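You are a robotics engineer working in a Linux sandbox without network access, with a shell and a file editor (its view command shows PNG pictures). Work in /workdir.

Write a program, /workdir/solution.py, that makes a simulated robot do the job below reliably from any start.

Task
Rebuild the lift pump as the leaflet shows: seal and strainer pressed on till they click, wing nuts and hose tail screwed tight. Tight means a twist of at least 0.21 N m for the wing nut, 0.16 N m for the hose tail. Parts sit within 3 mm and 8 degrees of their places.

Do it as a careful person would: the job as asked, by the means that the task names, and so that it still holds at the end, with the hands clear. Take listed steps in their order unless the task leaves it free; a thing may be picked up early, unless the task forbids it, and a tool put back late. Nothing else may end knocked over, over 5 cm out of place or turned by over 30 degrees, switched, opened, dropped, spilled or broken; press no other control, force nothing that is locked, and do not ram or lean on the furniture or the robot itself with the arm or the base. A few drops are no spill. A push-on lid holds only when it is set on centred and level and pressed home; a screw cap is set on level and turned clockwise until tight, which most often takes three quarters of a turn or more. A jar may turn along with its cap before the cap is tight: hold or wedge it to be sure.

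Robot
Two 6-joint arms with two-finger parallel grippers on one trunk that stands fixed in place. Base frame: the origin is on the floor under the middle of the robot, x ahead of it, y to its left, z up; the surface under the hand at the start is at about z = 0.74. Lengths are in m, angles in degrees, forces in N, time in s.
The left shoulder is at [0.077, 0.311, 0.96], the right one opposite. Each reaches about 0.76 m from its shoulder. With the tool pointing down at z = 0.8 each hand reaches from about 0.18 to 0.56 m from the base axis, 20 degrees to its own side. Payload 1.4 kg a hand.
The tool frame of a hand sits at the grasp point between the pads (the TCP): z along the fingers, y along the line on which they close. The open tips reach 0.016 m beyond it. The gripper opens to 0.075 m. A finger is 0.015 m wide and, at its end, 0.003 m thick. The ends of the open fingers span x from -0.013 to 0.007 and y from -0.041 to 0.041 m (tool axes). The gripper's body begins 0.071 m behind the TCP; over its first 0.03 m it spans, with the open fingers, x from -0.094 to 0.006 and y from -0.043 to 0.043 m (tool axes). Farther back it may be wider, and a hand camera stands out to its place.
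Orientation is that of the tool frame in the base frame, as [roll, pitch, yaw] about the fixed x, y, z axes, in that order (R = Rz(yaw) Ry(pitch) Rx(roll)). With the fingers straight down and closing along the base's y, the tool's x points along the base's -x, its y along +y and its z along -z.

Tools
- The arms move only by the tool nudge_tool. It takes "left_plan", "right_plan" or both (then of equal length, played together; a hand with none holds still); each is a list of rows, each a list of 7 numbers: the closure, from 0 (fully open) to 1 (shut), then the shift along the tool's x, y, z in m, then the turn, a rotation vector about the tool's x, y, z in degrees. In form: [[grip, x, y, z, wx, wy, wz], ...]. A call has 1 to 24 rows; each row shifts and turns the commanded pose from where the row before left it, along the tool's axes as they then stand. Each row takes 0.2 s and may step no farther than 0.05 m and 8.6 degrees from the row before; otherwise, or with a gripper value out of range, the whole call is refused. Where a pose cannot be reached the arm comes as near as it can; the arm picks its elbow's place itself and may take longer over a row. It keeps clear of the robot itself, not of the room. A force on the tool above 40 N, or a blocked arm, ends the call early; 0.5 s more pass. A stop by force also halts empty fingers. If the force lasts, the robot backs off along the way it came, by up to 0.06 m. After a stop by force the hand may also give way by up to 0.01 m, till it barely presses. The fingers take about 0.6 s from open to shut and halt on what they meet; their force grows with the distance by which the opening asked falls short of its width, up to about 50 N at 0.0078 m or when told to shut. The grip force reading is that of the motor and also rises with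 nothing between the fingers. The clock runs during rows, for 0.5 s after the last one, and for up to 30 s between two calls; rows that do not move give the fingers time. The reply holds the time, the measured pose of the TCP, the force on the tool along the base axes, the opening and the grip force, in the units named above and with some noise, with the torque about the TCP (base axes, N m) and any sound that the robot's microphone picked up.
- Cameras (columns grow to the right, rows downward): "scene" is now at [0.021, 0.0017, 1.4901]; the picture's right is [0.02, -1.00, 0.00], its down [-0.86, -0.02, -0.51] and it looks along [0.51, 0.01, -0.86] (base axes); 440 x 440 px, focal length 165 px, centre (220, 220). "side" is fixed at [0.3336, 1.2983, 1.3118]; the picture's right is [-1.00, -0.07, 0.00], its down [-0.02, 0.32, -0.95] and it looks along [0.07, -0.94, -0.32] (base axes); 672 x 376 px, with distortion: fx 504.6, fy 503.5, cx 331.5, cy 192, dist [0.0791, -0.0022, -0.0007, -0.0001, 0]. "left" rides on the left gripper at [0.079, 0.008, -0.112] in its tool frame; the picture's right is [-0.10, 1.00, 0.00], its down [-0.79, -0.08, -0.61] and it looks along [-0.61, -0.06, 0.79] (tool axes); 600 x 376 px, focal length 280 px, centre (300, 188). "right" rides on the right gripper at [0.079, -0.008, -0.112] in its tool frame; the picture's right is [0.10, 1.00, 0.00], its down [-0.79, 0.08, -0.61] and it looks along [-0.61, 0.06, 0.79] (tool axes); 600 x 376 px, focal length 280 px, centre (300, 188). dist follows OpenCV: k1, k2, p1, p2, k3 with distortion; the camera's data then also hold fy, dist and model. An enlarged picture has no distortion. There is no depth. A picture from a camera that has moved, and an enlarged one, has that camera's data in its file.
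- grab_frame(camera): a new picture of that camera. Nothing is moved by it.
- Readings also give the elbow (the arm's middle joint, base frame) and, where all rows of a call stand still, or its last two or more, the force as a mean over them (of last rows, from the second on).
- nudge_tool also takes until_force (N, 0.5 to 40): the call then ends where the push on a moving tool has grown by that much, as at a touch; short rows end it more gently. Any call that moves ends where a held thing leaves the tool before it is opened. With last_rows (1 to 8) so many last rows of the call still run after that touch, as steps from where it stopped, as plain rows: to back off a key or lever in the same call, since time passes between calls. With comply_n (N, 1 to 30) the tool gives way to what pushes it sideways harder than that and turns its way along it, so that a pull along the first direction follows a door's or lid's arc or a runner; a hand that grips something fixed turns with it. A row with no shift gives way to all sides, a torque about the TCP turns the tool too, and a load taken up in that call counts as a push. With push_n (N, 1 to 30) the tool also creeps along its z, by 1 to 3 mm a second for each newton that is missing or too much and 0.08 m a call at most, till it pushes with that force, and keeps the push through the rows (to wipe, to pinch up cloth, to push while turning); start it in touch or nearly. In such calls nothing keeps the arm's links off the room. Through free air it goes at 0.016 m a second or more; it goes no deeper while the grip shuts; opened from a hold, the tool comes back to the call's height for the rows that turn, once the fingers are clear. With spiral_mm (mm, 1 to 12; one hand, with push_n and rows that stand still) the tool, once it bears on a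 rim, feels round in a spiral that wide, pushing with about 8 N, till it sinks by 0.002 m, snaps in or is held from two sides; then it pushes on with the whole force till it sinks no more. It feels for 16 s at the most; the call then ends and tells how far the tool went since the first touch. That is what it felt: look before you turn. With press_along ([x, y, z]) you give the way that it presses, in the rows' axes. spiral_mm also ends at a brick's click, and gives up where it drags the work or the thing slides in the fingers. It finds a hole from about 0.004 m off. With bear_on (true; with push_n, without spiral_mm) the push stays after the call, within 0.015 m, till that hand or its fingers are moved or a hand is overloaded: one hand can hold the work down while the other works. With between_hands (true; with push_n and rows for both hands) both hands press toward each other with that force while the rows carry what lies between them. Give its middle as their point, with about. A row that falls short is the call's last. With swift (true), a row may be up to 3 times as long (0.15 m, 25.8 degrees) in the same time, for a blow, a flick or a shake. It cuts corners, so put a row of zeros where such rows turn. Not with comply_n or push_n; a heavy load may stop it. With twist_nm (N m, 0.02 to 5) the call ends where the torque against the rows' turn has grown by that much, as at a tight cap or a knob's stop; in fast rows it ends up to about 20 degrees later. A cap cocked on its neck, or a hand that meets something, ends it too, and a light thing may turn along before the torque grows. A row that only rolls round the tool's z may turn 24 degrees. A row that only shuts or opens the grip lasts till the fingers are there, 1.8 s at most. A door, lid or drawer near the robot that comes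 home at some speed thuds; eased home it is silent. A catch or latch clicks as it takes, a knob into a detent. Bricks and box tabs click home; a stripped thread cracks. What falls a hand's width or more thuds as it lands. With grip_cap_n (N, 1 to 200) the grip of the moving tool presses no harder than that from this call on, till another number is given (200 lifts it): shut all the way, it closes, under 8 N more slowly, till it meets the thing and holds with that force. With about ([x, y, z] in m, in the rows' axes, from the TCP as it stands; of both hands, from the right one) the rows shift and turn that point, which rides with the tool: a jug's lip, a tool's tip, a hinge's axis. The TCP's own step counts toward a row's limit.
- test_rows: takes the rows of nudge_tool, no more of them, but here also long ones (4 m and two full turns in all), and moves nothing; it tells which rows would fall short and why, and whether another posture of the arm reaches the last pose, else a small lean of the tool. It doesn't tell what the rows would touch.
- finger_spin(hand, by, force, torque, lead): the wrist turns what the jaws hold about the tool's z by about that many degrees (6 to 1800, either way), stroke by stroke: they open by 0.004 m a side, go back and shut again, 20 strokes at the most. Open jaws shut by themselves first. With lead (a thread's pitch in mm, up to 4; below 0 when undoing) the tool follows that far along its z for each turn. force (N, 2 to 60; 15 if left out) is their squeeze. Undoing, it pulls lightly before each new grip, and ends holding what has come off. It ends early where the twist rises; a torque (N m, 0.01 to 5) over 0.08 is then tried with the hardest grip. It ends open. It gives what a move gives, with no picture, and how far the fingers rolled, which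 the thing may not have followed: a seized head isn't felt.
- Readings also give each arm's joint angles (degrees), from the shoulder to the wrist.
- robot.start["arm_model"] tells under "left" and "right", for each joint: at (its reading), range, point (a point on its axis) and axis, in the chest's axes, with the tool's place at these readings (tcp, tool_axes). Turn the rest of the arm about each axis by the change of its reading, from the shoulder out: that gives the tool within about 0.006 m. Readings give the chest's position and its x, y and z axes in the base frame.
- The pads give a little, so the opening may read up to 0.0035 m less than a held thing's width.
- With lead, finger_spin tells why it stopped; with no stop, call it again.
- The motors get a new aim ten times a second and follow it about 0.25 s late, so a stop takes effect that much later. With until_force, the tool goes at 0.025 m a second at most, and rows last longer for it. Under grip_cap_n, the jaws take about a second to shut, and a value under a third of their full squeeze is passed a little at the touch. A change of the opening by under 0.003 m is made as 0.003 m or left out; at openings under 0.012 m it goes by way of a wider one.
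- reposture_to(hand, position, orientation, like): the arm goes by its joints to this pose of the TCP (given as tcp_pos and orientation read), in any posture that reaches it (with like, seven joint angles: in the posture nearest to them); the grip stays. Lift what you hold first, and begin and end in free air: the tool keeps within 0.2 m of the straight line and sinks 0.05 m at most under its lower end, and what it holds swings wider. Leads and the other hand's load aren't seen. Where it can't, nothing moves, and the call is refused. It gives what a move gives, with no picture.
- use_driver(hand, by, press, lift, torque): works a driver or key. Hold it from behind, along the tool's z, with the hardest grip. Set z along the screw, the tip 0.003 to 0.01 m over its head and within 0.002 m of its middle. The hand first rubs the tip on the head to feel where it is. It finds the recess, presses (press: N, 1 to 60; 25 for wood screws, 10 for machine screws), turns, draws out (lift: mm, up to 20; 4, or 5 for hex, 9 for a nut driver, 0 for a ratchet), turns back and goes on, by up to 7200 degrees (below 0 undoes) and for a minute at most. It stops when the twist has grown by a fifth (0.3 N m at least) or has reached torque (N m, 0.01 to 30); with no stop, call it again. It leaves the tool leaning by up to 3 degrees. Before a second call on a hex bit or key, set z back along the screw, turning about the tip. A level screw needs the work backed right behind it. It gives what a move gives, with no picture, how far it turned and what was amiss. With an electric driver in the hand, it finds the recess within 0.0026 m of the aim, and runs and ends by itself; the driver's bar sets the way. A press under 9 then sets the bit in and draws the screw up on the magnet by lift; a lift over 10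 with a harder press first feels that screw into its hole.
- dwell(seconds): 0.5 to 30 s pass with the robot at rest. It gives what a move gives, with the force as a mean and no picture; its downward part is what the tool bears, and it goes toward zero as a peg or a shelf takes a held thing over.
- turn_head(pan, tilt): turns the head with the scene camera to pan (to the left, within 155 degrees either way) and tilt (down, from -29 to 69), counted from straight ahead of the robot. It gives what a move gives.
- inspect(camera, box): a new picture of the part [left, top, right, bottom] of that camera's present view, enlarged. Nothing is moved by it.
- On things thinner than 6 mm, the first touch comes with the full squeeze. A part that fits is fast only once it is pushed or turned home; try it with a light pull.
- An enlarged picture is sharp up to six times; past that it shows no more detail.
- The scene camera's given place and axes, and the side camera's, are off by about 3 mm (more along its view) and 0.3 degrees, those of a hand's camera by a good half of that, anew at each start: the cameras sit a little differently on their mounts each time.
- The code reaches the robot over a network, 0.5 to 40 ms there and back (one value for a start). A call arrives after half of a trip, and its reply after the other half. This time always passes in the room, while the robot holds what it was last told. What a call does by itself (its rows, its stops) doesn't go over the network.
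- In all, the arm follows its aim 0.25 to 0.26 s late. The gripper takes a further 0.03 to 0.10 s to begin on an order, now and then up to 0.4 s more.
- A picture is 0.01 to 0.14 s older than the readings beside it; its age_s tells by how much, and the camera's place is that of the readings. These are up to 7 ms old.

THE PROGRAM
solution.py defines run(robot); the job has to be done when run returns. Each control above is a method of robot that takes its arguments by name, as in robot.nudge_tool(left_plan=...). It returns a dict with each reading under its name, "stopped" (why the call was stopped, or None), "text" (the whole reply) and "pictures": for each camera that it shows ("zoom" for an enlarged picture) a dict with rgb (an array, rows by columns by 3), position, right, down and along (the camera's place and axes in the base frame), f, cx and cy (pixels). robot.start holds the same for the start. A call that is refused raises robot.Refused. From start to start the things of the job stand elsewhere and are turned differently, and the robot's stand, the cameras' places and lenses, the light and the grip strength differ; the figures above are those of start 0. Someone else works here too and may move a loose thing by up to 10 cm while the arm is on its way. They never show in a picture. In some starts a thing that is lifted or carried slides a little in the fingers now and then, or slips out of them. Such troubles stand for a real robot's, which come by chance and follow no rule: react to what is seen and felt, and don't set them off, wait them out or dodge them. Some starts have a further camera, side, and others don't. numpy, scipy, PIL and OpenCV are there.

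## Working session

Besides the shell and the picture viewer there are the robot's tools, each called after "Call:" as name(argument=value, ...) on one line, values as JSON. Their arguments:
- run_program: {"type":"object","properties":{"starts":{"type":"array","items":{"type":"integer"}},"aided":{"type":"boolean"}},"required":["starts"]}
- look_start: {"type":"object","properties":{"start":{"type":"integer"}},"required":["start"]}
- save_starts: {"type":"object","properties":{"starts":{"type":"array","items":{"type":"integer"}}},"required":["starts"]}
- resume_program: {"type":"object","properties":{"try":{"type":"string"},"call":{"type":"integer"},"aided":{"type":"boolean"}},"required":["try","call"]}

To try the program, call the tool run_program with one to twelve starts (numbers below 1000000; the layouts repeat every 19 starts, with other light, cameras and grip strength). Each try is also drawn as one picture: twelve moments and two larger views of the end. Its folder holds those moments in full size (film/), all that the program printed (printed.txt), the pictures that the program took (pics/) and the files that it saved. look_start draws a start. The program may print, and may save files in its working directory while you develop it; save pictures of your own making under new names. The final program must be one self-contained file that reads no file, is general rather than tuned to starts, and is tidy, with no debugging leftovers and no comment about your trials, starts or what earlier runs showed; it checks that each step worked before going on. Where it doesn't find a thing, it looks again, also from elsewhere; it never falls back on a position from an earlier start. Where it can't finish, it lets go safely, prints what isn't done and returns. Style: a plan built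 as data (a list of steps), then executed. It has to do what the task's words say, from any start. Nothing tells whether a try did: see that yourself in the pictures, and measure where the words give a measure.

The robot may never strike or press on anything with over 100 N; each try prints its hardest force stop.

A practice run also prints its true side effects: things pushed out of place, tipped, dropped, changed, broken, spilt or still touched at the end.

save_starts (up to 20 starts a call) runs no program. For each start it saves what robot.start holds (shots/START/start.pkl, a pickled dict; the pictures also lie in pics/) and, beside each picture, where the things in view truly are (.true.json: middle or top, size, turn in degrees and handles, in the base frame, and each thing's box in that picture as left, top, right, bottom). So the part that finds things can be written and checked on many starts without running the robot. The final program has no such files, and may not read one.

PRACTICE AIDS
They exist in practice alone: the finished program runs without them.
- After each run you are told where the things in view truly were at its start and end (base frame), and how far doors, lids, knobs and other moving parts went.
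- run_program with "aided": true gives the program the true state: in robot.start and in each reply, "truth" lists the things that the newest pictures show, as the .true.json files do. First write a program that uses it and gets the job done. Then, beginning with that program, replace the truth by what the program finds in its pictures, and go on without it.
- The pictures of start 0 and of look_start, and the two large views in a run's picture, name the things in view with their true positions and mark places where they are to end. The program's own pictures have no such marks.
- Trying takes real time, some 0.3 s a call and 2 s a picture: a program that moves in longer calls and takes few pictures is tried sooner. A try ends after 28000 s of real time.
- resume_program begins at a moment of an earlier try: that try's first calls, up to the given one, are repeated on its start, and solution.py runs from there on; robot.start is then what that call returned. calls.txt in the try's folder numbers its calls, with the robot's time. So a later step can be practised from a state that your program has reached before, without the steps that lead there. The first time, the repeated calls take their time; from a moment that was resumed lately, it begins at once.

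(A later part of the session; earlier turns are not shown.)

```bash
cd /workdir; cat dev/geo.py dev/vis.py
```

```text
import collections
import copy
import functools

import cv2
import numpy as np
from scipy import ndimage
from scipy.spatial import ConvexHull
from scipy.spatial.transform import Rotation

EX, EY, EZ = np.eye(3)


# ---------------------------------------------------------------- poses (mm, degrees)

def rot(vec):
    """Rotation matrix of a rotation vector in degrees."""
    return cv2.Rodrigues(np.radians(np.asarray(vec, float)))[0]


def rotvec(R):
    return np.degrees(Rotation.from_matrix(R).as_rotvec())


def pose(p=(0, 0, 0), R=None):
    T = np.eye(4)
    T[:3, 3] = p
    if R is not None:
        T[:3, :3] = R
    return T


def spin(angle):
    return pose(R=rot(EZ * angle))


def turned(T, centre, vec):
    """T turned by the rotation vector vec about the point centre."""
    return pose(centre, rot(vec)) @ pose(-centre) @ T


def inv(T):
    return pose(-T[:3, :3].T @ T[:3, 3], T[:3, :3].T)


def apply(T, P):
    return np.asarray(P, float) @ T[:3, :3].T + T[:3, 3]


def grid(*axes):
    """Points at all combinations of the values along the axes."""
    return np.stack(np.meshgrid(*axes, indexing='ij'), -1).astype(float)


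def shifted(T, d):
    return pose(T[:3, 3] + d, T[:3, :3])


def moved(T, d):
    """T shifted by d[:3] and turned by d[3:] about its own origin, both along the outer axes."""
    return pose(T[:3, 3] + d[:3], rot(d[3:]) @ T[:3, :3])


def gap(A, B):
    """The d for which moved(A, d) is B."""
    return np.r_[B[:3, 3] - A[:3, 3], rotvec(B[:3, :3] @ A[:3, :3].T)]


def norm(v):
    return np.linalg.norm(v, axis=-1)


def unit(v):
    return v / np.maximum(norm(v), 1e-12)[..., None]


def wrap(angle, period=360.0):
    return (angle + period / 2) % period - period / 2


def polar(r, angle, z=0.0):
    return np.array([r * np.cos(np.radians(angle)), r * np.sin(np.radians(angle)), z])


def bearing(v):
    return np.degrees(np.arctan2(v[1], v[0]))


def angle_between(a, b):
    return np.degrees(np.arccos(np.clip(unit(a) @ unit(b), -1, 1)))


def rot_onto(a, b):
    """The smallest rotation that takes the direction a to b."""
    return rot(unit(np.cross(a, b) + 1e-9 * EX) * angle_between(a, b))


# ---------------------------------------------------------------- solids

class Lathe:
    """Solid of revolution about a vertical axis; the profile (r, z) runs anticlockwise."""

    def __init__(self, profile, at=(0, 0), rings=None):
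        self.a = np.array(profile, float)
        self.b = np.roll(self.a, -1, 0)
        self.at = np.array([at[0], at[1], 0.0])
        self.rings = range(len(self.a)) if rings is None else rings

    def edges(self, eye, step):
        """Points and tangents along the rims and along the outline seen from eye."""
        e = eye - self.at
        P, D = [], []
        for r, z in self.a[list(self.rings)]:
            if r > 0:
                t = np.linspace(0, 2 * np.pi, max(12, int(2 * np.pi * r / step)), endpoint=False)
                P.append(np.c_[r * np.cos(t), r * np.sin(t), z + 0 * t])
                D.append(np.c_[-np.sin(t), np.cos(t), 0 * t])
        for (r0, z0), (r1, z1) in zip(self.a, self.b):
            if z1 - z0 > 0.9 and max(r0, r1) > 0:
                c = (r0 + (r1 - r0) / (z1 - z0) * (e[2] - z0)) / max(np.hypot(e[0], e[1]), 1e-6)
                n = max(1, int((z1 - z0) / step))
                s = (np.arange(n)[:, None] + 0.5) / n
                for side in (-1, 1) if abs(c) < 1 else ():
                    t = bearing(e) + side * np.degrees(np.arccos(c))
                    p, q = polar(r0, t, z0), polar(r1, t, z1)
                    P.append(p + s * (q - p))
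                    D.append(np.tile(unit(q - p), (n, 1)))
        if not P:
            return np.zeros((0, 3)), np.zeros((0, 3))
        return np.vstack(P) + self.at, np.vstack(D)

    def blocks(self, P, U, near):
        """Whether the rays from P along U meet the surface beyond the distance near."""
        P = P - self.at
        hit = np.zeros(len(P), bool)
        uu, pu, pp = (U[:, :2] ** 2).sum(1), (P[:, :2] * U[:, :2]).sum(1), (P[:, :2] ** 2).sum(1)
        with np.errstate(all='ignore'):
            for (r0, z0), (r1, z1) in zip(self.a, self.b):
                if abs(z1 - z0) < 1e-6:
                    t = (z0 - P[:, 2]) / U[:, 2]
                    r = np.sqrt(pp + 2 * t * pu + t * t * uu)
                    hit |= (t > near) & (r >= min(r0, r1)) & (r <= max(r0, r1))
                elif max(r0, r1) > 0:
                    k = (r1 - r0) / (z1 - z0)
                    m, n = r0 + k * (P[:, 2] - z0), k * U[:, 2]
                    A, B = uu - n * n, pu - m * n
                    root = np.sqrt(B * B - A * (pp - m * m))
                    for t in ((-B - root) / A, (-B + root) / A):
                        z = P[:, 2] + t * U[:, 2]
                        hit |= (t > near) & (z >= min(z0, z1)) & (z <= max(z0, z1))
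        return hit

    def distance(self, P):
        """Signed distance, below zero inside."""
        Q = np.c_[norm(P[:, :2] - self.at[:2]) + 1e-9, P[:, 2]][:, None] - self.a
        d = self.b - self.a
        s = np.clip((Q * d).sum(2) / (d * d).sum(1), 0, 1)
        on_axis = (self.a[:, 0] == 0) & (self.b[:, 0] == 0)
        dist = norm(Q - s[..., None] * d)[:, ~on_axis].min(1)
        crosses = (Q[..., 1] >= 0) != (Q[..., 1] >= d[:, 1])
        right = (Q[..., 0] * d[:, 1] - Q[..., 1] * d[:, 0]) * d[:, 1] < 0
        return np.where((crosses & right).sum(1) % 2, -dist, dist)


class Wire:
    """A line through some corners, which hides nothing."""

    def __init__(self, corners):
        self.corners = np.array(corners, float)
        self.lines = [(i, i + 1) for i in range(len(corners) - 1)]

    def edges(self, eye, step):
        P, D = [np.zeros((0, 3))], [np.zeros((0, 3))]
        for i, j in self.lines:
            p, q = self.corners[i], self.corners[j]
            n = int(norm(q - p) / step + 0.4)
            P.append(p + (np.arange(n)[:, None] + 0.5) / max(n, 1) * (q - p))
            D.append(np.tile(unit(q - p), (n, 1)))
        return np.vstack(P), np.vstack(D)

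    def blocks(self, P, U, near):
        return np.zeros(len(P), bool)

    def distance(self, P):
        return np.full(len(P), np.inf)


class Convex(Wire):
    """Convex hull of some corners."""

    def __init__(self, corners, drawn=True):
        super().__init__(corners)
        hull = ConvexHull(self.corners)
        self.planes = np.unique(hull.equations.round(6), axis=0)
        self.lines = sorted({tuple(sorted(set(hull.simplices[i]) & set(hull.simplices[j])))
                             for i, near in enumerate(hull.neighbors) for j in near
                             if drawn and hull.equations[i, :3] @ hull.equations[j, :3] < 0.97})

    def blocks(self, P, U, near):
        height, rate = P @ self.planes[:, :3].T + self.planes[:, 3], U @ self.planes[:, :3].T
        t = -height / np.where(np.abs(rate) < 1e-9, 1e-9, rate)
        enter = np.where(rate <= -1e-9, t, near).max(1)
        return np.where(rate > -1e-9, t, np.inf).min(1) > np.maximum(enter, near)

    def distance(self, P):
        return (P @ self.planes[:, :3].T + self.planes[:, 3]).max(1)


def box(xs, ys, zs, turn=0.0, drawn=True):
    return Convex(apply(spin(turn), [(x, y, z) for x in xs for y in ys for z in zs]), drawn)


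def tube(inner, outer, z0, z1, at=(0, 0)):
    return Lathe([(inner, z0), (outer, z0), (outer, z1), (inner, z1)], at)


class Shape:
    """A union of solids."""

    def __init__(self, *solids):
        self.solids = solids

    def distance(self, P):
        return np.min([s.distance(P) for s in self.solids], 0)

    def hides(self, P, eye, T=np.eye(4)):
        """Whether the shape, at the pose T, stands between the points P and the eye."""
        P, eye = apply(inv(T), P), apply(inv(T), eye)
        U = unit(eye - P)
        return np.any([s.blocks(P, U, 0.25) for s in self.solids], 0)

    def visible_edges(self, eye, step, wanted=None):
        found = [s.edges(eye, step) for s in self.solids]
        P, D = np.vstack([p for p, _ in found]), np.vstack([d for _, d in found])
        owner = np.repeat(np.arange(len(found)), [len(p) for p, _ in found])
        keep = np.ones(len(P), bool) if wanted is None else wanted(P)
        keep[keep] = ~self.hides(P[keep], eye)
        for i, s in enumerate(self.solids):
            others = keep & (owner != i)
            keep[others] = s.distance(P[others]) > 0.05
        return P[keep], D[keep]


# ---------------------------------------------------------------- pictures and model fitting

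class Picture:
    """An image with its pinhole model; at is the camera's pose, and wood the colour that the board has in it."""

    def __init__(self, shot, at, wood=None):
        self.f, self.c, self.at, self.wood = shot['f'], np.array([shot['cx'], shot['cy']]) - 0.5, at, wood
        self.smooth = cv2.GaussianBlur(shot['rgb'].astype(np.float32), (0, 0), 0.8)

    @property
    def size(self):
        return np.array(self.smooth.shape[1::-1])

    def but(self, **changes):
        twin = copy.copy(self)
        vars(twin).update(changes)
        return twin

    def shrunk(self, k):
        w, h = self.size // k
        small = cv2.resize(self.smooth[:h * k, :w * k], (w, h), interpolation=cv2.INTER_AREA)
        return self.but(f=self.f / k, c=(self.c + 0.5) / k - 0.5, smooth=small)

    def cut(self, point, radius):
        """The part of it that shows a ball."""
        middle, half = np.clip(self.project(point), 0, self.size), 1.2 * radius * self.scale(point) + 12
        low, high = np.maximum(middle - half, 0).astype(int), (middle + half).astype(int)
        return self.but(c=self.c - low, smooth=self.smooth[low[1]:high[1], low[0]:high[0]])

    def scale(self, point):
        return self.f / max(self.local(point)[2], 50)

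    def local(self, X):
        return (X - self.at[:3, 3]) @ self.at[:3, :3]

    def project(self, X):
        X = self.local(X)
        return self.f * X[..., :2] / np.maximum(X[..., 2:], 1.0) + self.c

    def ray(self, uv):
        return (uv - self.c) / self.f @ self.at[:3, :2].T + self.at[:3, 2]

    def on_level(self, uv, z):
        """The points at the height z that the pixels uv show."""
        ray = self.ray(uv)
        return self.at[:3, 3] + ray * (z - self.at[2, 3]) / np.minimum(ray[..., 2:], -0.05)

    def contains(self, X, margin=3):
        uv = self.project(X)
        return (self.local(X)[..., 2] > 30) & np.all((uv > margin) & (uv < self.size - 1 - margin), -1)

    def sample(self, uv):
        uv = uv.astype(np.float32)
        return cv2.remap(self.smooth, uv[..., 0], uv[..., 1], cv2.INTER_LINEAR, borderMode=cv2.BORDER_REPLICATE)

    def tint(self, rgb):
        """Red and blue against green, counted from the wood's."""
        level = np.log((rgb + 4) / (self.wood + 4))
        return level[..., ::2] - level[..., 1:2]

    def hidden(self, X, others):
        hidden = np.zeros(len(X), bool)
        for shape, T in others:
            hidden |= shape.hides(X, self.at[:3, 3], T)
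        return hidden

    def silhouette(self, part, T):
        """Pixels of a grid over a part, and which of them it covers."""
        middle = apply(T, part.middle)
        steps = np.linspace(-1.25, 1.25, 27) * part.radius * self.scale(middle)
        uv = self.project(middle) + grid(steps, steps).reshape(-1, 2)
        return uv, self.hidden(self.at[:3, 3] + 2000 * self.ray(uv), [(part.shape, T)])

    def outline(self, shape, T, others=(), spacing=7):
        """The shape's visible edge points (own frame) and their normals in the image."""
        eye = (inv(T) @ self.at)[:3, 3]
        P, D = shape.visible_edges(eye, max(0.4, spacing * norm(eye) / self.f), lambda P: self.contains(apply(T, P)))
        free = ~self.hidden(apply(T, P), others)
        P, D = P[free], D[free]
        t = unit(self.project(apply(T, P + 0.01 * D)) - self.project(apply(T, P)))
        return P, t[:, ::-1] * [-1, 1]

    def edges_near(self, uv, n, reach):
        """Offsets along the normals n, and strengths, of the three best edges within reach."""
        s = np.arange(-reach - 2, reach + 3)
        line = uv[:, None] + s[:, None] * n[:, None]
        side = 1.5 * (n[:, ::-1] * [-1, 1])[:, None]
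        colour = (self.sample(line) + self.sample(line + side) + self.sample(line - side)) / 3
        slope = norm(colour[:, 2:] - colour[:, :-2]) / 2
        a, b, c = slope[:, :-2], slope[:, 1:-1], slope[:, 2:]
        peak = np.where((b > a) & (b >= c), b, 0)
        offset = s[2:-2] + 0.5 * (a - c) / np.minimum(a - 2 * b + c, -1e-6)
        best = np.argsort(-peak * np.exp(-0.5 * (s[2:-2] / reach) ** 2), 1)[:, :3]
        level = np.take_along_axis(norm(colour[:, 2:-2]), best, 1)
        return np.take_along_axis(offset, best, 1), np.take_along_axis(peak, best, 1) / (1.5 + 0.012 * level)

    def responses(self):
        """Edge response across eight directions."""
        gy, gx = np.gradient(np.log(cv2.GaussianBlur(self.smooth, (0, 0), 0.7) + 25), axis=(0, 1))
        xx, xy, yy = (gx * gx).sum(2), (gx * gy).sum(2), (gy * gy).sum(2)
        maps = []
        for a in np.arange(8) * np.pi / 8:
            across = xx * np.cos(a) ** 2 + 2 * xy * np.cos(a) * np.sin(a) + yy * np.sin(a) ** 2
            m = np.maximum(across / (xx + yy + 1e-9) - 0.4, 0) ** 2 / 0.36 * np.tanh(np.sqrt(xx + yy) / 0.07)
            maps.append(cv2.GaussianBlur(m, (0, 0), 0.8))
        maps = np.array(maps)
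        return maps - maps.mean(0)


def search(picture, shape, guesses, reach, others=(), paint=None, covered=None):
    """Slide each guessed pose over the picture by up to reach pixels; (score, pose, guess), best first.

    The score counts edges and, if given, the values of the image paint at the pixels covered(pose).
    """
    r = int(reach) + 1
    maps = [*picture.responses(), np.zeros(picture.size[::-1]) if paint is None else paint]
    windows = np.lib.stride_tricks.sliding_window_view(np.pad(maps, ((0, 0), (r, r), (r, r))), (2 * r + 1,) * 2, (1, 2))

    def total(layer, uv):
        u, v = np.clip(np.round(uv), 0, picture.size - 1).astype(int).T
        return windows[layer, v, u].sum(0)

    found = []
    for T in guesses:
        P, n = picture.outline(shape, T, others, spacing=3)
        if len(P) < 8:
            continue
        direction = np.round(np.arctan2(n[:, 1], n[:, 0]) / (np.pi / 8)).astype(int) % 8
        score = total(direction, picture.project(apply(T, P))) / (len(P) + 10)
        if paint is not None:
            score += total(8, covered(T))
        v, u = np.unravel_index(score.argmax(), score.shape)
        centre = picture.project(apply(T, P.mean(0)))
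        a, b = picture.ray(centre), picture.ray(centre + (u - r, v - r))
        found.append((score[v, u], turned(T, picture.at[:3, 3], rotvec(rot_onto(a, b))), T))
    return sorted(found, key=lambda x: -x[0])


class Fit:
    """Result of fit(): the pose, what the pictures tell about it, and how well they agree."""

    def __init__(self, T, info=np.zeros((6, 6)), share=0.0, count=0):
        self.T, self.info, self.share, self.count = T, info, share, count


def fit(pictures, shape, T, mean, cov, others=(), reaches=(12, 8, 5, 3, 3)):
    """Pose of shape from its edges in the pictures, from T on, under a Gaussian prior."""
    prior = np.linalg.inv(cov)
    info, share, count = np.zeros((6, 6)), 0.0, 0
    for reach in reaches:
        seen = []
        for picture in pictures:
            P, n = picture.outline(shape, T, others)
            if len(P):
                uv = picture.project(apply(T, P))
                offset, strength = picture.edges_near(uv, n, reach)
                seen.append((picture, P, n, (uv * n).sum(1)[:, None] + offset, strength))
        count = sum(len(s[1]) for s in seen)
        if count < 12:
            return Fit(mean)
        for width in np.array([0.6, 0.45, 0.33, 0.25]) * reach:
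            info, pull, agree = np.zeros((6, 6)), np.zeros(6), 0.0
            for picture, P, n, target, strength in seen:
                X = apply(T, P)
                miss = target - (picture.project(X) * n).sum(1)[:, None]
                weight = np.tanh(strength / 2) ** 2 / (1 + (miss / width) ** 2) ** 2
                best = weight.argmax(1)[:, None]
                miss, weight = np.take_along_axis(miss, best, 1)[:, 0], np.take_along_axis(weight, best, 1)[:, 0]
                C = picture.local(X)
                g = (picture.f / C[:, 2:] * np.c_[n, -(n * C[:, :2]).sum(1) / C[:, 2]]) @ picture.at[:3, :3].T
                J = np.c_[g, np.radians(np.cross(X - T[:3, 3], g))]
                trust = 1 / (1.0 + len(P) / 100)
                info += trust * (J.T * weight) @ J
                pull += trust * (J.T * weight) @ miss
                agree += weight.sum()
            T = moved(T, np.linalg.solve(info + prior, pull + prior @ gap(T, mean)))
            share = agree / count
    return Fit(T, info, share, count)


def spread(shift, turn, R=np.eye(3)):
    """Covariance of a pose from standard deviations along and about the axes R."""
    cov = np.zeros((6, 6))
    cov[:3, :3] = R @ np.diag(np.square(np.ones(3) * shift)) @ R.T
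    cov[3:, 3:] = R @ np.diag(np.square(np.ones(3) * turn)) @ R.T
    return cov
```

```bash
cd /workdir; cat dev/kin.py dev/models.py dev/arm.py
```

```text
# ---------------------------------------------------------------- arm kinematics

JOINTS = [0, 1, 3, 4, 5, 6]


def camera_pose(shot):
    axes = np.stack([shot['right'], shot['down'], shot['along']], 1)
    return pose(np.array(shot['position']) * 1000, Rotation.from_matrix(axes).as_matrix())


def read_pose(reply, hand):
    R = Rotation.from_euler('xyz', reply[hand + '_orientation'], degrees=True).as_matrix()
    return pose(np.array(reply[hand + '_tcp_pos']) * 1000, R)


def tool_pose(p, yaw, tilt):
    """Fingers down, leaning by tilt toward the bearing yaw, the camera behind them."""
    return pose(p, rot(EZ * yaw) @ rot(-EY * tilt) @ np.diag([-1.0, 1.0, -1.0]))


class Chain:
    """Kinematics of an arm: a turret, three joints in its plane (as complex numbers), wrist yaw and roll."""

    def __init__(self, start, hand):
        model = start['arm_model'][hand]
        home = np.array(model['at'])[JOINTS]
        points, axes = np.array(model['point'])[JOINTS] * 1000, np.array(model['axis'])[JOINTS]
        self.low, self.high = np.array(model['range'])[JOINTS].T
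        self.base = pose(np.array(start['chest position']) * 1000, np.array(start['chest axes']).T) @ pose(points[0])
        wrist = points[5] + axes[5] * ((points[4] - points[5]) @ axes[5])
        x, _, z = apply(spin(-home[0] * axes[0, 2]), np.array([*points[1:4], wrist]) - points[0]).T
        self.shoulder = x[0] + 1j * z[0]
        self.bones = np.diff(x + 1j * z) * np.exp(1j * np.radians(np.cumsum(home[1:4])))
        self.wrist = np.array(model['tool_axes']) @ (wrist - np.array(model['tcp']) * 1000)

    def knuckles(self, q):
        bones = self.bones * np.exp(-1j * np.radians(np.cumsum(q[1:4])))
        return self.shoulder + np.r_[0, np.cumsum(bones)]

    def forward(self, q):
        wrist = self.knuckles(q)[3]
        R = rot(EY * sum(q[1:4])) @ rot(EX * (q[4] - 90)) @ rot(EZ * q[5])
        return self.base @ spin(q[0]) @ pose((wrist.real, 0, wrist.imag), R) @ pose(-self.wrist)

    def inverse(self, T):
        """Joint angles for one pose or an array of poses; NaN where out of reach."""
        T = inv(self.base) @ T @ pose(self.wrist)
        turret = np.arctan2(T[..., 1, 3], T[..., 0, 3])
        c, s = np.cos(turret)[..., None], np.sin(turret)[..., None]
        X, Y, Z = c * T[..., 0, :] + s * T[..., 1, :], c * T[..., 1, :] - s * T[..., 0, :], T[..., 2, :]
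        pitch = np.arctan2(X[..., 2], Z[..., 2]) % (2 * np.pi)
        span = X[..., 3] + 1j * Z[..., 3] - self.shoulder - self.bones[2] * np.exp(-1j * pitch)
        a, b = self.bones[:2]
        with np.errstate(invalid='ignore'):
            upper = np.angle(span) + np.arccos((abs(span) ** 2 + abs(a) ** 2 - abs(b) ** 2) / (2 * abs(span) * abs(a)))
            fore = np.angle(span - abs(a) * np.exp(1j * upper))
            first, second = np.angle(a) - upper, np.angle(b) - fore
            return np.degrees(np.stack([turret, first, second - first, pitch - second,
                                        np.arccos(Y[..., 2]), np.arctan2(Y[..., 0], Y[..., 1])], -1))

    def leeway(self, q):
        """Degrees to the nearest joint limit, the stretched elbow included."""
        stretched = np.degrees(np.angle(self.bones[1] / self.bones[0]))
        room = np.minimum(q - self.low, self.high - q).min(-1)
        return np.nan_to_num(np.minimum(room, (q[..., 2] - stretched - 15) / 2), nan=-99)

    def load(self, q):
        """Rough torques of gravity about the joints, in N m."""
        T = inv(self.base @ spin(q[0])) @ self.forward(q)
        r = self.knuckles(q).real
        hand = apply(T, (-35, 0, -100))
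        masses, reach = np.array([1.5, 1.0, 0.85, 0.75]), np.r_[(r[:-1] + r[1:]) / 2, hand[0]]
        torque = 0.75 * np.cross(hand - (r[3], 0, hand[2]), -EZ)
        return 0.00981 * np.r_[0, [masses[i:] @ (reach[i:] - r[i]) for i in range(3)],
                               torque @ rot(EY * sum(q[1:4]))[:, 0], torque @ T[:3, 2]]


# ---------------------------------------------------------------- the kit and the hand

TABLE_TOP, BOARD_TOP = 740.0, 754.0
STUDS = (-90, 30, 150)
STUD_CIRCLE, STUD_TOP = 44.0, 85.7
OUTLET = (0.0, 62.0)

BOARD = Shape(
    box((-125, 125), (-290, 290), (TABLE_TOP - BOARD_TOP, 0)),
    *[tube(0, 2.3, -1, 5.4, (-75, y)) for y in (-110, -172, -234)],
    tube(7.2, 11.3, -1, 8.7, (-75, 245)), tube(0, 9.3, -1, 3.5, (50, 255)), tube(0, 19.8, -1, 3.5, (50, -150)))

PUMP = Shape(
    box((-46.2, 46.2), (-54.7, 54.7), (0, 6.8)),
    *[box(xs, (-64.4, 64.4), (0, 6.3)) for xs in ((-54.4, -46.3), (46.3, 54.4))],
    *[box((-54.4, 54.4), ys, (0, 6.3)) for ys in ((-64.4, -56.4), (56.4, 64.4))],
    Lathe([(0, 6), (36, 6), (36, 48.2), (33.9, 50.3), (0, 50.3)]),
    Lathe([(0, 49), (28.9, 49), (28.9, 66), (22, 66), (22, 56.4), (0, 56.4)]),
    Lathe([(0, 55), (3.95, 55), (3.95, 79), (0, 79)], rings=()),
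    tube(0, 13, 50.4, 73.8, OUTLET), tube(8.25, 9.9, 73, 84.1, OUTLET), box((-7.9, 7.9), (25, 52), (50.4, 64)),
    *[solid for a in STUDS for solid in (
        tube(0, 7.9, 50.4, 66, polar(STUD_CIRCLE, a)), box((25, STUD_CIRCLE), (-6.9, 6.9), (50.4, 66), a),
        Lathe([(0, 65), (2.9, 65), (2.9, STUD_TOP - 0.9), (2, STUD_TOP), (0, STUD_TOP)], polar(STUD_CIRCLE, a), (3,)))])

KIT = Shape(*PUMP.solids, *BOARD.solids)
POSTS = Shape(tube(0, 9, -1, 7, (-75, 115)), tube(0, 14, -1, 7, (-75, 180)),
              box((3, 67), (155, 161), (-1, 8)), box((3, 67), (189, 195), (-1, 8)))
STAND = Shape(box((-120, 164), (-455, 455), (800, 860)))


def ears(width, height):
    return [solid for a in STUDS for solid in (tube(3.6, 8, 0, height, polar(STUD_CIRCLE, a)),
                                               box((26, 39), (-width / 2, width / 2), (0, height), a))]


def vanes():
    solids = []
    for turn in range(0, 360, 60):
        line = [polar(r, a + turn) for r, a in ((7, 38), (13.5, 43.8), (19.7, 56.4))]
        for p, q in zip(line, line[1:]):
            side = np.cross(unit(q - p), EZ) * 0.76
            solids.append(Convex([end + s * side + z * EZ for end in (p, q) for s in (-1, 1) for z in (1, 9.3)]))
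    return solids


PAD_SPOTS = [(-3.5, 10), (-2, 7), (-1, 5), (0, 3.5), (0, 2.5), (3, 5), (3, 3), (-3, 3.5)]


class Part:
    """A kind of loose part, upright on its origin.

    colour: its tint, how far that varies, and the range of its lightness.
    period: the turn about z after which it is the same (15 stands for round).
    pinches: the ways to hold it, as (a frame between the pads with y across them, width).
    rests: the tilts about x at which it can lie, each with the lean from which it falls back to it.
    """

    def __init__(self, name, solids, colour, period, pinches, rests):
        self.name, self.shape, self.period, self.rests = name, Shape(*solids), period, rests
        self.tint, self.tint_spread, self.shades = np.array(colour)
        self.points = np.vstack([solid.edges(1e4 * EX, 2.0)[0] for solid in solids])
        self.middle = np.array([0, 0, self.points[:, 2].max() / 2])
        self.radius = norm(self.points - self.middle).max()
        self.spins = np.array([spin(a) for a in range(0, 360, period)])
        self.ups = np.array([self.spins[:, :3, :3] @ rot(EX * tilt)[2] for tilt in rests])
        tilts = range(-30, 61, 10) if len(rests) == 1 else range(-170, 181, 10)
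        self.grasps = [Grasp(self, at @ tool_pose((0, 0, 0), 0, tilt), width, *spot)
                       for at, width in pinches for tilt in tilts for spot in PAD_SPOTS]

    def standing(self, R):
        """Its pose when turned by R, with its lowest point at z = 0 and its middle over the origin."""
        x, y, _ = R @ self.middle
        return pose((-x, -y, -(self.points @ R[2]).min()), R)

    def leans(self, up):
        """The angles between these directions of its own and the upward one of each of its rests."""
        return np.degrees(np.arccos(np.clip(np.einsum('...i,rsi->...rs', up, self.ups).max(-1), -1, 1)))

    def settled(self, T):
        """Where it ends when let go at T, in touch with level ground."""
        ups = self.ups.reshape(-1, 3) @ T[:3, :3].T
        R = rot_onto(ups[ups[:, 2].argmax()], EZ) @ T[:3, :3]
        return shifted(self.standing(R), [*apply(T, self.middle)[:2], apply(T, self.points)[:, 2].min()])

    def upset(self, up):
        """What it costs to let it go with these directions of its own upward: least if it ends safely upright."""
        tilts, safe = np.array(list(self.rests.items())).T
        return (tilts / 5 + 4 * (self.leans(up) / safe) ** 2).min(-1)


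class Grasp:
    """The tool's pose in a part's frame when the pinch lies on the pads at x, so deep behind their tips."""

    def __init__(self, part, pinch, width, x, depth):
        self.part, self.width = part, width
        self.T, self.spot = pinch @ pose((-x, 0, depth - 16)), np.array([x, 0, 16 - depth])
        self.margin = min(depth, 6.5 - x, 0.7 * (x + 4 + depth))

    def fits(self):
        balls = hand_balls(self.width + 2)
        return (self.part.shape.distance(apply(self.T, balls[:, :3])) - balls[:, 3]).min() > 0.5


def across(width, height, yaws=(0,), at=(0, 0)):
    return [(pose((at[0], at[1], height)) @ spin(yaw), width) for yaw in yaws]


WING = [(5.2, 2.7), (12.6, 6.4), (14.4, 12.6), (13.4, 18.9), (8.7, 19), (4.8, 8)]
BARBS = [(7, 13), (7, 18.5), (8, 18.5), (7, 24.2), (8, 24.2), (7, 29.8), (8, 29.8), (7, 35.5)]
BLACK, GREY = ((-0.14, 0.3), (0.055, 0.06), (-4, -0.7)), ((-0.14, 0.3), (0.055, 0.06), (-1.3, 4))
RED, GREEN = ((0.63, 0.06), (0.12, 0.08), (-4, 4)), ((-0.76, -0.22), (0.14, 0.1), (-4, 4))
YELLOW, BRASS = ((0.02, -0.75), (0.07, 0.25), (-4, 4)), ((0.15, -0.7), (0.1, 0.22), (-4, 4))

SEAL = Part('seal', [Lathe([(4.25, 0), (10, 0), (10, 2.65), (10, 4.74), (10, 7.5), (5, 7.5), (4.25, 6.75)])],
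            BLACK, 15, across(20, 5.5), {0: 40, 90: 8})
IMPELLER = Part('impeller', [tube(4.22, 20, 0, 2.25), tube(4.22, 8, 1, 15), box((-4, 4), (-4.9, -2.87), (1, 14.999)), *vanes()],
                GREY, 360, across(16, 13.5, range(0, 360, 15)), {0: 30})
GASKET = Part('gasket', [tube(22, 29, 0, 3.5), *ears(10, 3.5)],
              RED, 120, across(16, 3, (-110, -90, -70, 70, 90, 110), (0, -STUD_CIRCLE)), {0: 15})
COVER = Part('cover', [Lathe([(9.9, 0), (29, 0), (29, 6.5), (26.8, 6.5), (26.8, 9.6), (13.9, 9.6), (13.9, 23.5), (9.9, 23.5)]),
                       *ears(12, 6.5)],
             GREY, 120, across(27.8, 18, range(0, 120, 15)), {0: 15})
NUT = Part('wing nut', [tube(3.3, 7, 0, 8.5), *[Convex([(s * x, y, z) for x, z in WING for y in (-2.2, 2.2)]) for s in (-1, 1)]],
           GREY, 180, across(14, 6) + across(28.8, 12.6, [90]), {0: 20, 90: 15, 115: 10})
STRAINER = Part('strainer', [Lathe([(0, 12.5), (14.4, 12.5), (14.4, 1), (15.2, 0), (17, 0), (17, 19.5), (14.5, 22), (0, 22)])],
                YELLOW, 15, across(34, 11), {0: 30, 90: 12, 180: 30})
POPPET = Part('poppet', [Lathe([(0, 0), (6, 0), (7, 1), (7, 14.7), (4, 17.8), (4, 37), (3, 38), (0, 38)])],
              GREEN, 15, across(8, 31), {0: 6, 90: 25})
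TAIL = Part('hose tail', [Lathe([(4.7, 10), (10.5, 10), (10.5, 0), (14.7, 0), (14.7, 8), (14.7, 13), *BARBS, (4.7, 35.5)],
                                rings=(0, 2, 3, 4, 5, 13, 14))],
            BRASS, 15, across(29.4, 8) + across(16, 27), {0: 25, 107: 20})
PARTS = (COVER, GASKET, IMPELLER, STRAINER, TAIL, POPPET, SEAL, NUT)
LOOKALIKES = {STRAINER: TAIL, TAIL: STRAINER}

FINGER = [(16, -4, 2.7), (-13, -32, 7.4), (-48, -94, 22), (-62, -94, 26)]


def hand_shape(opening):
    """What the hand hides from its own camera."""
    solids = [box((-94, 8), (-70, 70), (-110, -60), drawn=False)]
    for side in (-1, 1):
        cuts = [[(x, side * (opening / 2 + y), z) for x in (back, 6.5) for y in (-0.3, thick + 0.5)] for z, back, thick in FINGER]
        solids += [Convex(a + b, drawn=False) for a, b in zip(cuts, cuts[1:])]
    return Shape(*solids)


def open_fingers():
    """The edges that the hand's camera sees of the wide open fingers."""
    outer = [(6.4, 39.7, 13.7), (6.4, 44.5, -12.8), (6.4, 59.3, -48)]
    inner = [(6.4, 37, 13.7), (-6.5, 37, 13.7), (-40.5, 38.4, -27)]
    return Shape(*[Wire(np.array(outer[::-1] + inner) * (1, side, 1)) for side in (-1, 1)])


HAND_CORNERS = np.array([(5, 0, 16), (-3, 0, 16), (-32, 0, -13), (-94, 0, -48), (98, 0, -114), (92, 0, -108)])


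@functools.lru_cache(None)
def hand_balls(opening):
    """Balls (x, y, z, radius) in the tool frame that stand for the hand when clearances are reckoned."""
    zs, backs, thicks = np.array(FINGER[::-1]).T
    balls = [(86, y, -120, 12) for y in (-8, 8)] + [(x, 0, -116, 10) for x in (10, 35, 60)]
    balls += [(x, y, -82, 20) for x in (-80, -45, -10) for y in (-45, -15, 15, 45)]
    balls += [(-50, 0, -120, 36), (-44, 0, -185, 70)]
    for z in (16, 14.5, 12, 8, 4, 0, -5, -11, -18, -26, -35, -45, -58):
        back, thick, step = np.interp(z, zs, backs), np.interp(z, zs, thicks), 3 + (16 - z) / 7
        for x in np.linspace(back + (z == 16), 6.5 - 1.5 * (z == 16), int((6.5 - back) / step) + 2):
            balls += [(x, side * (opening / 2 + y), z, (step - 3) / 3) for side in (-1, 1) for y in (0, thick)]
    return np.array(balls)


# ---------------------------------------------------------------- one arm, calibrated by its own camera

FULL_OPENING, HARD = 75.0, 200.0
FRICTION = np.array([0.15, 0.33, 0.25, 0.2, 0.22, 0.22])
STIFFNESS = np.array([70, 70, 70, 14, 10, 10.0])
ELBOW_KNEES = np.array([66, 56, 46])
# What parts the true pose from the reading: joint offsets, sag under weight, backlash, the stand, the
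# camera's mount, a rest that holds only near the present posture, and a drift as the elbow stretches.
ERROR_MEAN = np.r_[[0] * 6, 0, 0.02, 0, 0.3, 0.6, 0, -0.15, -0.04, -0.01, -0.03, -0.06, -0.06, [0] * 27]
ERROR_SPREAD = np.r_[1, 1, 1, 3.5, 2, 2, 0, 0.06, 0.1, 0.3, 0.6, 0.8, [0.04] * 6, 14, 7, 5, 0.7, 1, 0.7,
                     [1.6] * 3, [0.2] * 3, [0.45] * 3, [0.08] * 3, [0.25, 0.15, 0.06] * 3]
MOUNT, REST = slice(24, 30), slice(30, 36)


class Trouble(Exception):
    """A step that went otherwise than planned."""


class Stopped(Trouble):
    """A move that ended early."""


class Arm:
    """Poses given to it and told by it are the true ones of the fingers, in the bench's frame."""

    def __init__(self, robot, hand):
        self.robot, self.hand = robot, hand
        self.chain = Chain(robot.start, hand)
        self.view = robot.start['pictures'][hand]
        self.lens = inv(read_pose(robot.start, hand)) @ camera_pose(self.view)
        self.error, self.cov = ERROR_MEAN.copy(), np.diag(ERROR_SPREAD ** 2)
        self.q = self.aim = self.chain.inverse(read_pose(robot.start, hand))
        self.way, self.trim = np.zeros(6), np.zeros(6)
        self.closure, self.cap, self.adrift = 0.0, HARD, False
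        self.wood, self.held, self.heard = None, None, ''
        self.note(robot.start)

    def tool(self, q=None, error=None):
        q, error = self.q if q is None else q, self.error if error is None else error
        offset, sag, slack, stand, _, rest = error[:36].reshape(6, 6)
        T = self.chain.forward(q + offset + sag * self.chain.load(q + offset) + slack * self.way)
        T = moved(self.chain.base, stand) @ inv(self.chain.base) @ T @ moved(np.eye(4), rest)
        return shifted(T, np.maximum(ELBOW_KNEES - q[2], 0) @ error[36:].reshape(3, 3))

    def mount(self, error=None):
        return moved(np.eye(4), (self.error if error is None else error)[MOUNT]) @ self.lens

    def camera(self, error=None):
        return self.tool(None, error) @ self.mount(error)

    def rough_joints(self, T, rounds=1):
        """Joint readings for one tool pose or an array of them, but for sag and backlash."""
        offset, _, _, stand, _, rest = self.error[:36].reshape(6, 6)
        level = self.chain.base @ inv(moved(self.chain.base, stand))
        T, drift = T @ inv(moved(np.eye(4), rest)), np.zeros(np.shape(T))
        for _ in range(rounds + 1):
            q = self.chain.inverse(level @ (T - drift)) - offset
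            drift[..., :3, 3] = np.maximum(ELBOW_KNEES - q[..., 2:3], 0) @ self.error[36:].reshape(3, 3)
            if not drift.any():
                break
        return q

    def joints(self, T, way=None):
        offset, sag, slack = self.error[:18].reshape(3, 6)
        q = self.rough_joints(T, 6)
        if np.isnan(q).any():
            raise Trouble('a pose is out of reach')
        return q - sag * self.chain.load(q + offset) - slack * (self.way if way is None else way)

    def note(self, reply):
        """Take in the readings of a reply."""
        q = self.chain.inverse(read_pose(reply, self.hand))
        decay = np.ones(len(self.error))
        decay[REST] = np.exp(-norm(q - self.q) / 25)
        self.error = self.error * decay
        self.cov = self.cov * np.outer(decay, decay) + np.diag((1 - decay ** 2) * ERROR_SPREAD ** 2)
        self.q, self.opening = q, reply[self.hand + '_opening'] * 1000
        self.twist = reply[self.hand + '_wrist_torque'][2]
        self.heard += str(reply.get('heard') or '')
        return reply

    def rows(self, path, pace):
        """Rows that lead the motors' aim through path: joint angles, or a number for a new opening."""
        rows, limit = [], np.array([49.5, 8.55]) * pace
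        for goal in path:
            if np.isscalar(goal):
                self.closure, goal = float(np.clip(1 - goal / FULL_OPENING, 0, 1)), self.aim
            for count in range(1, 200):
                poses = [self.chain.forward(q) for q in np.linspace(self.aim, goal, count + 1)]
                steps = np.array([gap(np.eye(4), inv(a) @ b) for a, b in zip(poses, poses[1:])]).round(5)
                if (norm(steps.reshape(-1, 2, 3)) < limit).all() and np.abs(goal - self.aim).max() < 14 * pace * count:
                    break
            rows += [[self.closure, *(step[:3] / 1000).tolist(), *step[3:].tolist()] for step in steps]
            self.way, self.aim = np.clip(self.way + (goal - self.aim) / FRICTION, -1, 1), goal
        return rows

    def run(self, path, pace=1.0, squeeze=None, **options):
        """Aim the motors along path at a pace of up to 3; squeeze sets the grip's limit in N."""
        rows = self.rows(path, pace)
        if pace > 1:
            options['swift'] = True
        if squeeze not in (None, self.cap):
            options['grip_cap_n'] = self.cap = squeeze
        for first in range(0, len(rows), 24):
            reply = self.note(self.robot.nudge_tool(**{self.hand + '_plan': rows[first:first + 24]}, **options))
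            if reply['stopped'] or 'short' in reply['text']:
                self.aim, self.adrift = self.q, True
                raise Stopped(reply['stopped'] or 'the arm fell short')

    def regain(self):
        """In free air: make the motors' aim known again after a call that ended early."""
        if self.adrift:
            T = self.chain.forward(self.aim)
            self.note(self.robot.reposture_to(
                hand=self.hand, position=(T[:3, 3] / 1000).tolist(),
                orientation=Rotation.from_matrix(T[:3, :3]).as_euler('xyz', degrees=True).tolist()))
            self.adrift = False

    def ahead(self, path):
        """The aims that bring the joints through path, ahead of it by what friction takes."""
        way, q, aims = self.way, self.q, []
        for goal in path:
            if not np.isscalar(goal):
                way, q = np.clip(way + (goal - q) / FRICTION, -1, 1), goal
                goal = goal + FRICTION * way
            aims.append(goal)
        return aims

    def follow(self, path, pace=1.0):
        """Bring the joints through path and come to rest gently."""
        last = path[-1] - [self.q, *path][-2]
        size = np.abs(last).max()
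        brakes = [path[-1] - last * short / size for short in (1.3, 0.4) if size > 1.5 * short]
        self.run(self.ahead([*path[:-1], *brakes, path[-1]]), pace)

    def glide(self, T, step=25.0):
        """Go to T in a straight line."""
        start = self.tool()
        d = gap(start, T)
        count = int(max(norm(d[:3]) / step, norm(d[3:]) / 8)) + 1
        self.follow([self.joints(moved(start, d * i / count)) for i in range(1, count + 1)])

    def settle(self, T, within=0.7, tries=3):
        """Come down on T, each joint from one side, again and again till the tool is within so many mm."""
        drop = self.joints(T) - self.joints(shifted(T, 8 * EZ))
        way = np.where(np.abs(drop) > 0.1, np.sign(drop), 1)
        run_up = way * np.maximum(np.abs(drop), (0.6, 0.9, 0.9, 0.9, 0.9, 0.9))
        for _ in range(tries):
            goal = self.joints(T, way)
            aim = goal + (FRICTION + self.trim) * way
            self.run([aim - run_up * share - 2 * FRICTION * way * (share == 1) for share in (1, 1, 0.6, 0.3, 0)])
            self.trim = np.clip(self.trim + 0.4 * (goal - self.q) * way, -0.3, 0.4)
            if norm(gap(self.tool(), T)[:3] * (1, 1, 0.5)) < within:
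                break

    def lead(self, force):
        """How far the aim must lead the joints for the tool to exert a force."""
        here = self.chain.forward(self.q)
        J = np.array([gap(here, self.chain.forward(self.q + d))[:3] / 0.01 for d in 0.01 * np.eye(6)])
        return np.degrees(J @ np.degrees(force) / 1000 / STIFFNESS)

    def lower(self, depth):
        """Move the motors' aim straight down, gently."""
        T = self.tool()
        lag, count = self.aim - self.joints(T), int(abs(depth) / 3) + 2
        self.run([lag + self.joints(shifted(T, -depth * EZ * i / count)) for i in range(1, count + 1)])

    def grip(self, opening, squeeze=HARD):
        self.run([opening], squeeze=squeeze)

    def look(self, point=None, radius=0.0):
        """A picture by the hand's camera, enlarged to a ball round point if one is given."""
        here = Picture(self.view, self.camera())
        half = 0 if point is None else np.clip(radius * here.f / max(here.local(point)[2], 60), 31, 188)
        if point is None or half == 188:
            shot = self.robot.grab_frame(camera=self.hand)['pictures'][self.hand]
        else:
            half = half * here.size / here.size[1]
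            middle = np.clip(here.project(point), half, here.size - half)
            box = np.round(np.r_[middle - half, middle + half]).astype(int).tolist()
            shot = self.robot.inspect(camera=self.hand, box=box)['pictures']['zoom']
        self.q = self.chain.inverse(camera_pose(shot) @ inv(self.lens))
        return Picture(shot, self.camera(), self.wood)

    def learn(self, pictures, shape, T, place, others=(), least=0.4):
        """Correct the arm's errors by pictures of a shape known to be at T; place(error) is the camera's pose."""
        at = place(self.error)
        pictures = [picture.but(at=at) for picture in pictures]

        def seeming(error):
            return gap(T, at @ inv(place(error)) @ T)

        H = np.array([seeming(self.error + d) / 0.01 for d in 0.01 * np.eye(len(self.error))]).T
        widest = min(pictures, key=lambda picture: picture.f)
        surprise = np.zeros(len(self.error))
        surprise[REST] = 5, 5, 5, 0.5, 0.5, 0.5
        for cov, needed in ((self.cov, least), (self.cov + np.diag(surprise ** 2), least + 0.1)):
            S = H @ cov @ H.T + spread(0.02, 0.005)
            doubt = np.sqrt(np.trace(S[:3, :3])) * widest.f / norm(T[:3, 3] - at[:3, 3])
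            guess = T
            if doubt > 3:
                rolls = (0,) if doubt < 20 else (-6, -4, -2, 0, 2, 4, 6)
                guesses = [moved(T, np.r_[0, 0, 0, at[:3, 2] * a]) for a in rolls]
                found = search(widest.shrunk(3), shape, guesses, min(doubt, 27), others)
                guess = fit([widest], shape, found[0][1], T, S, others, (8, 5, 3)).T if found else T
            result = fit(pictures, shape, guess, T, S, others, (8, 5, 3, 3))
            d, weight = gap(T, result.T), np.linalg.inv(S)
            if result.share > needed and d @ weight @ d < 50:
                gain = cov @ H.T @ weight
                for _ in range(3):
                    self.error = self.error + gain @ (d - seeming(self.error))
                self.cov = cov - gain @ (S - np.linalg.inv(result.info + weight)) @ gain.T
                return True
        return False
```

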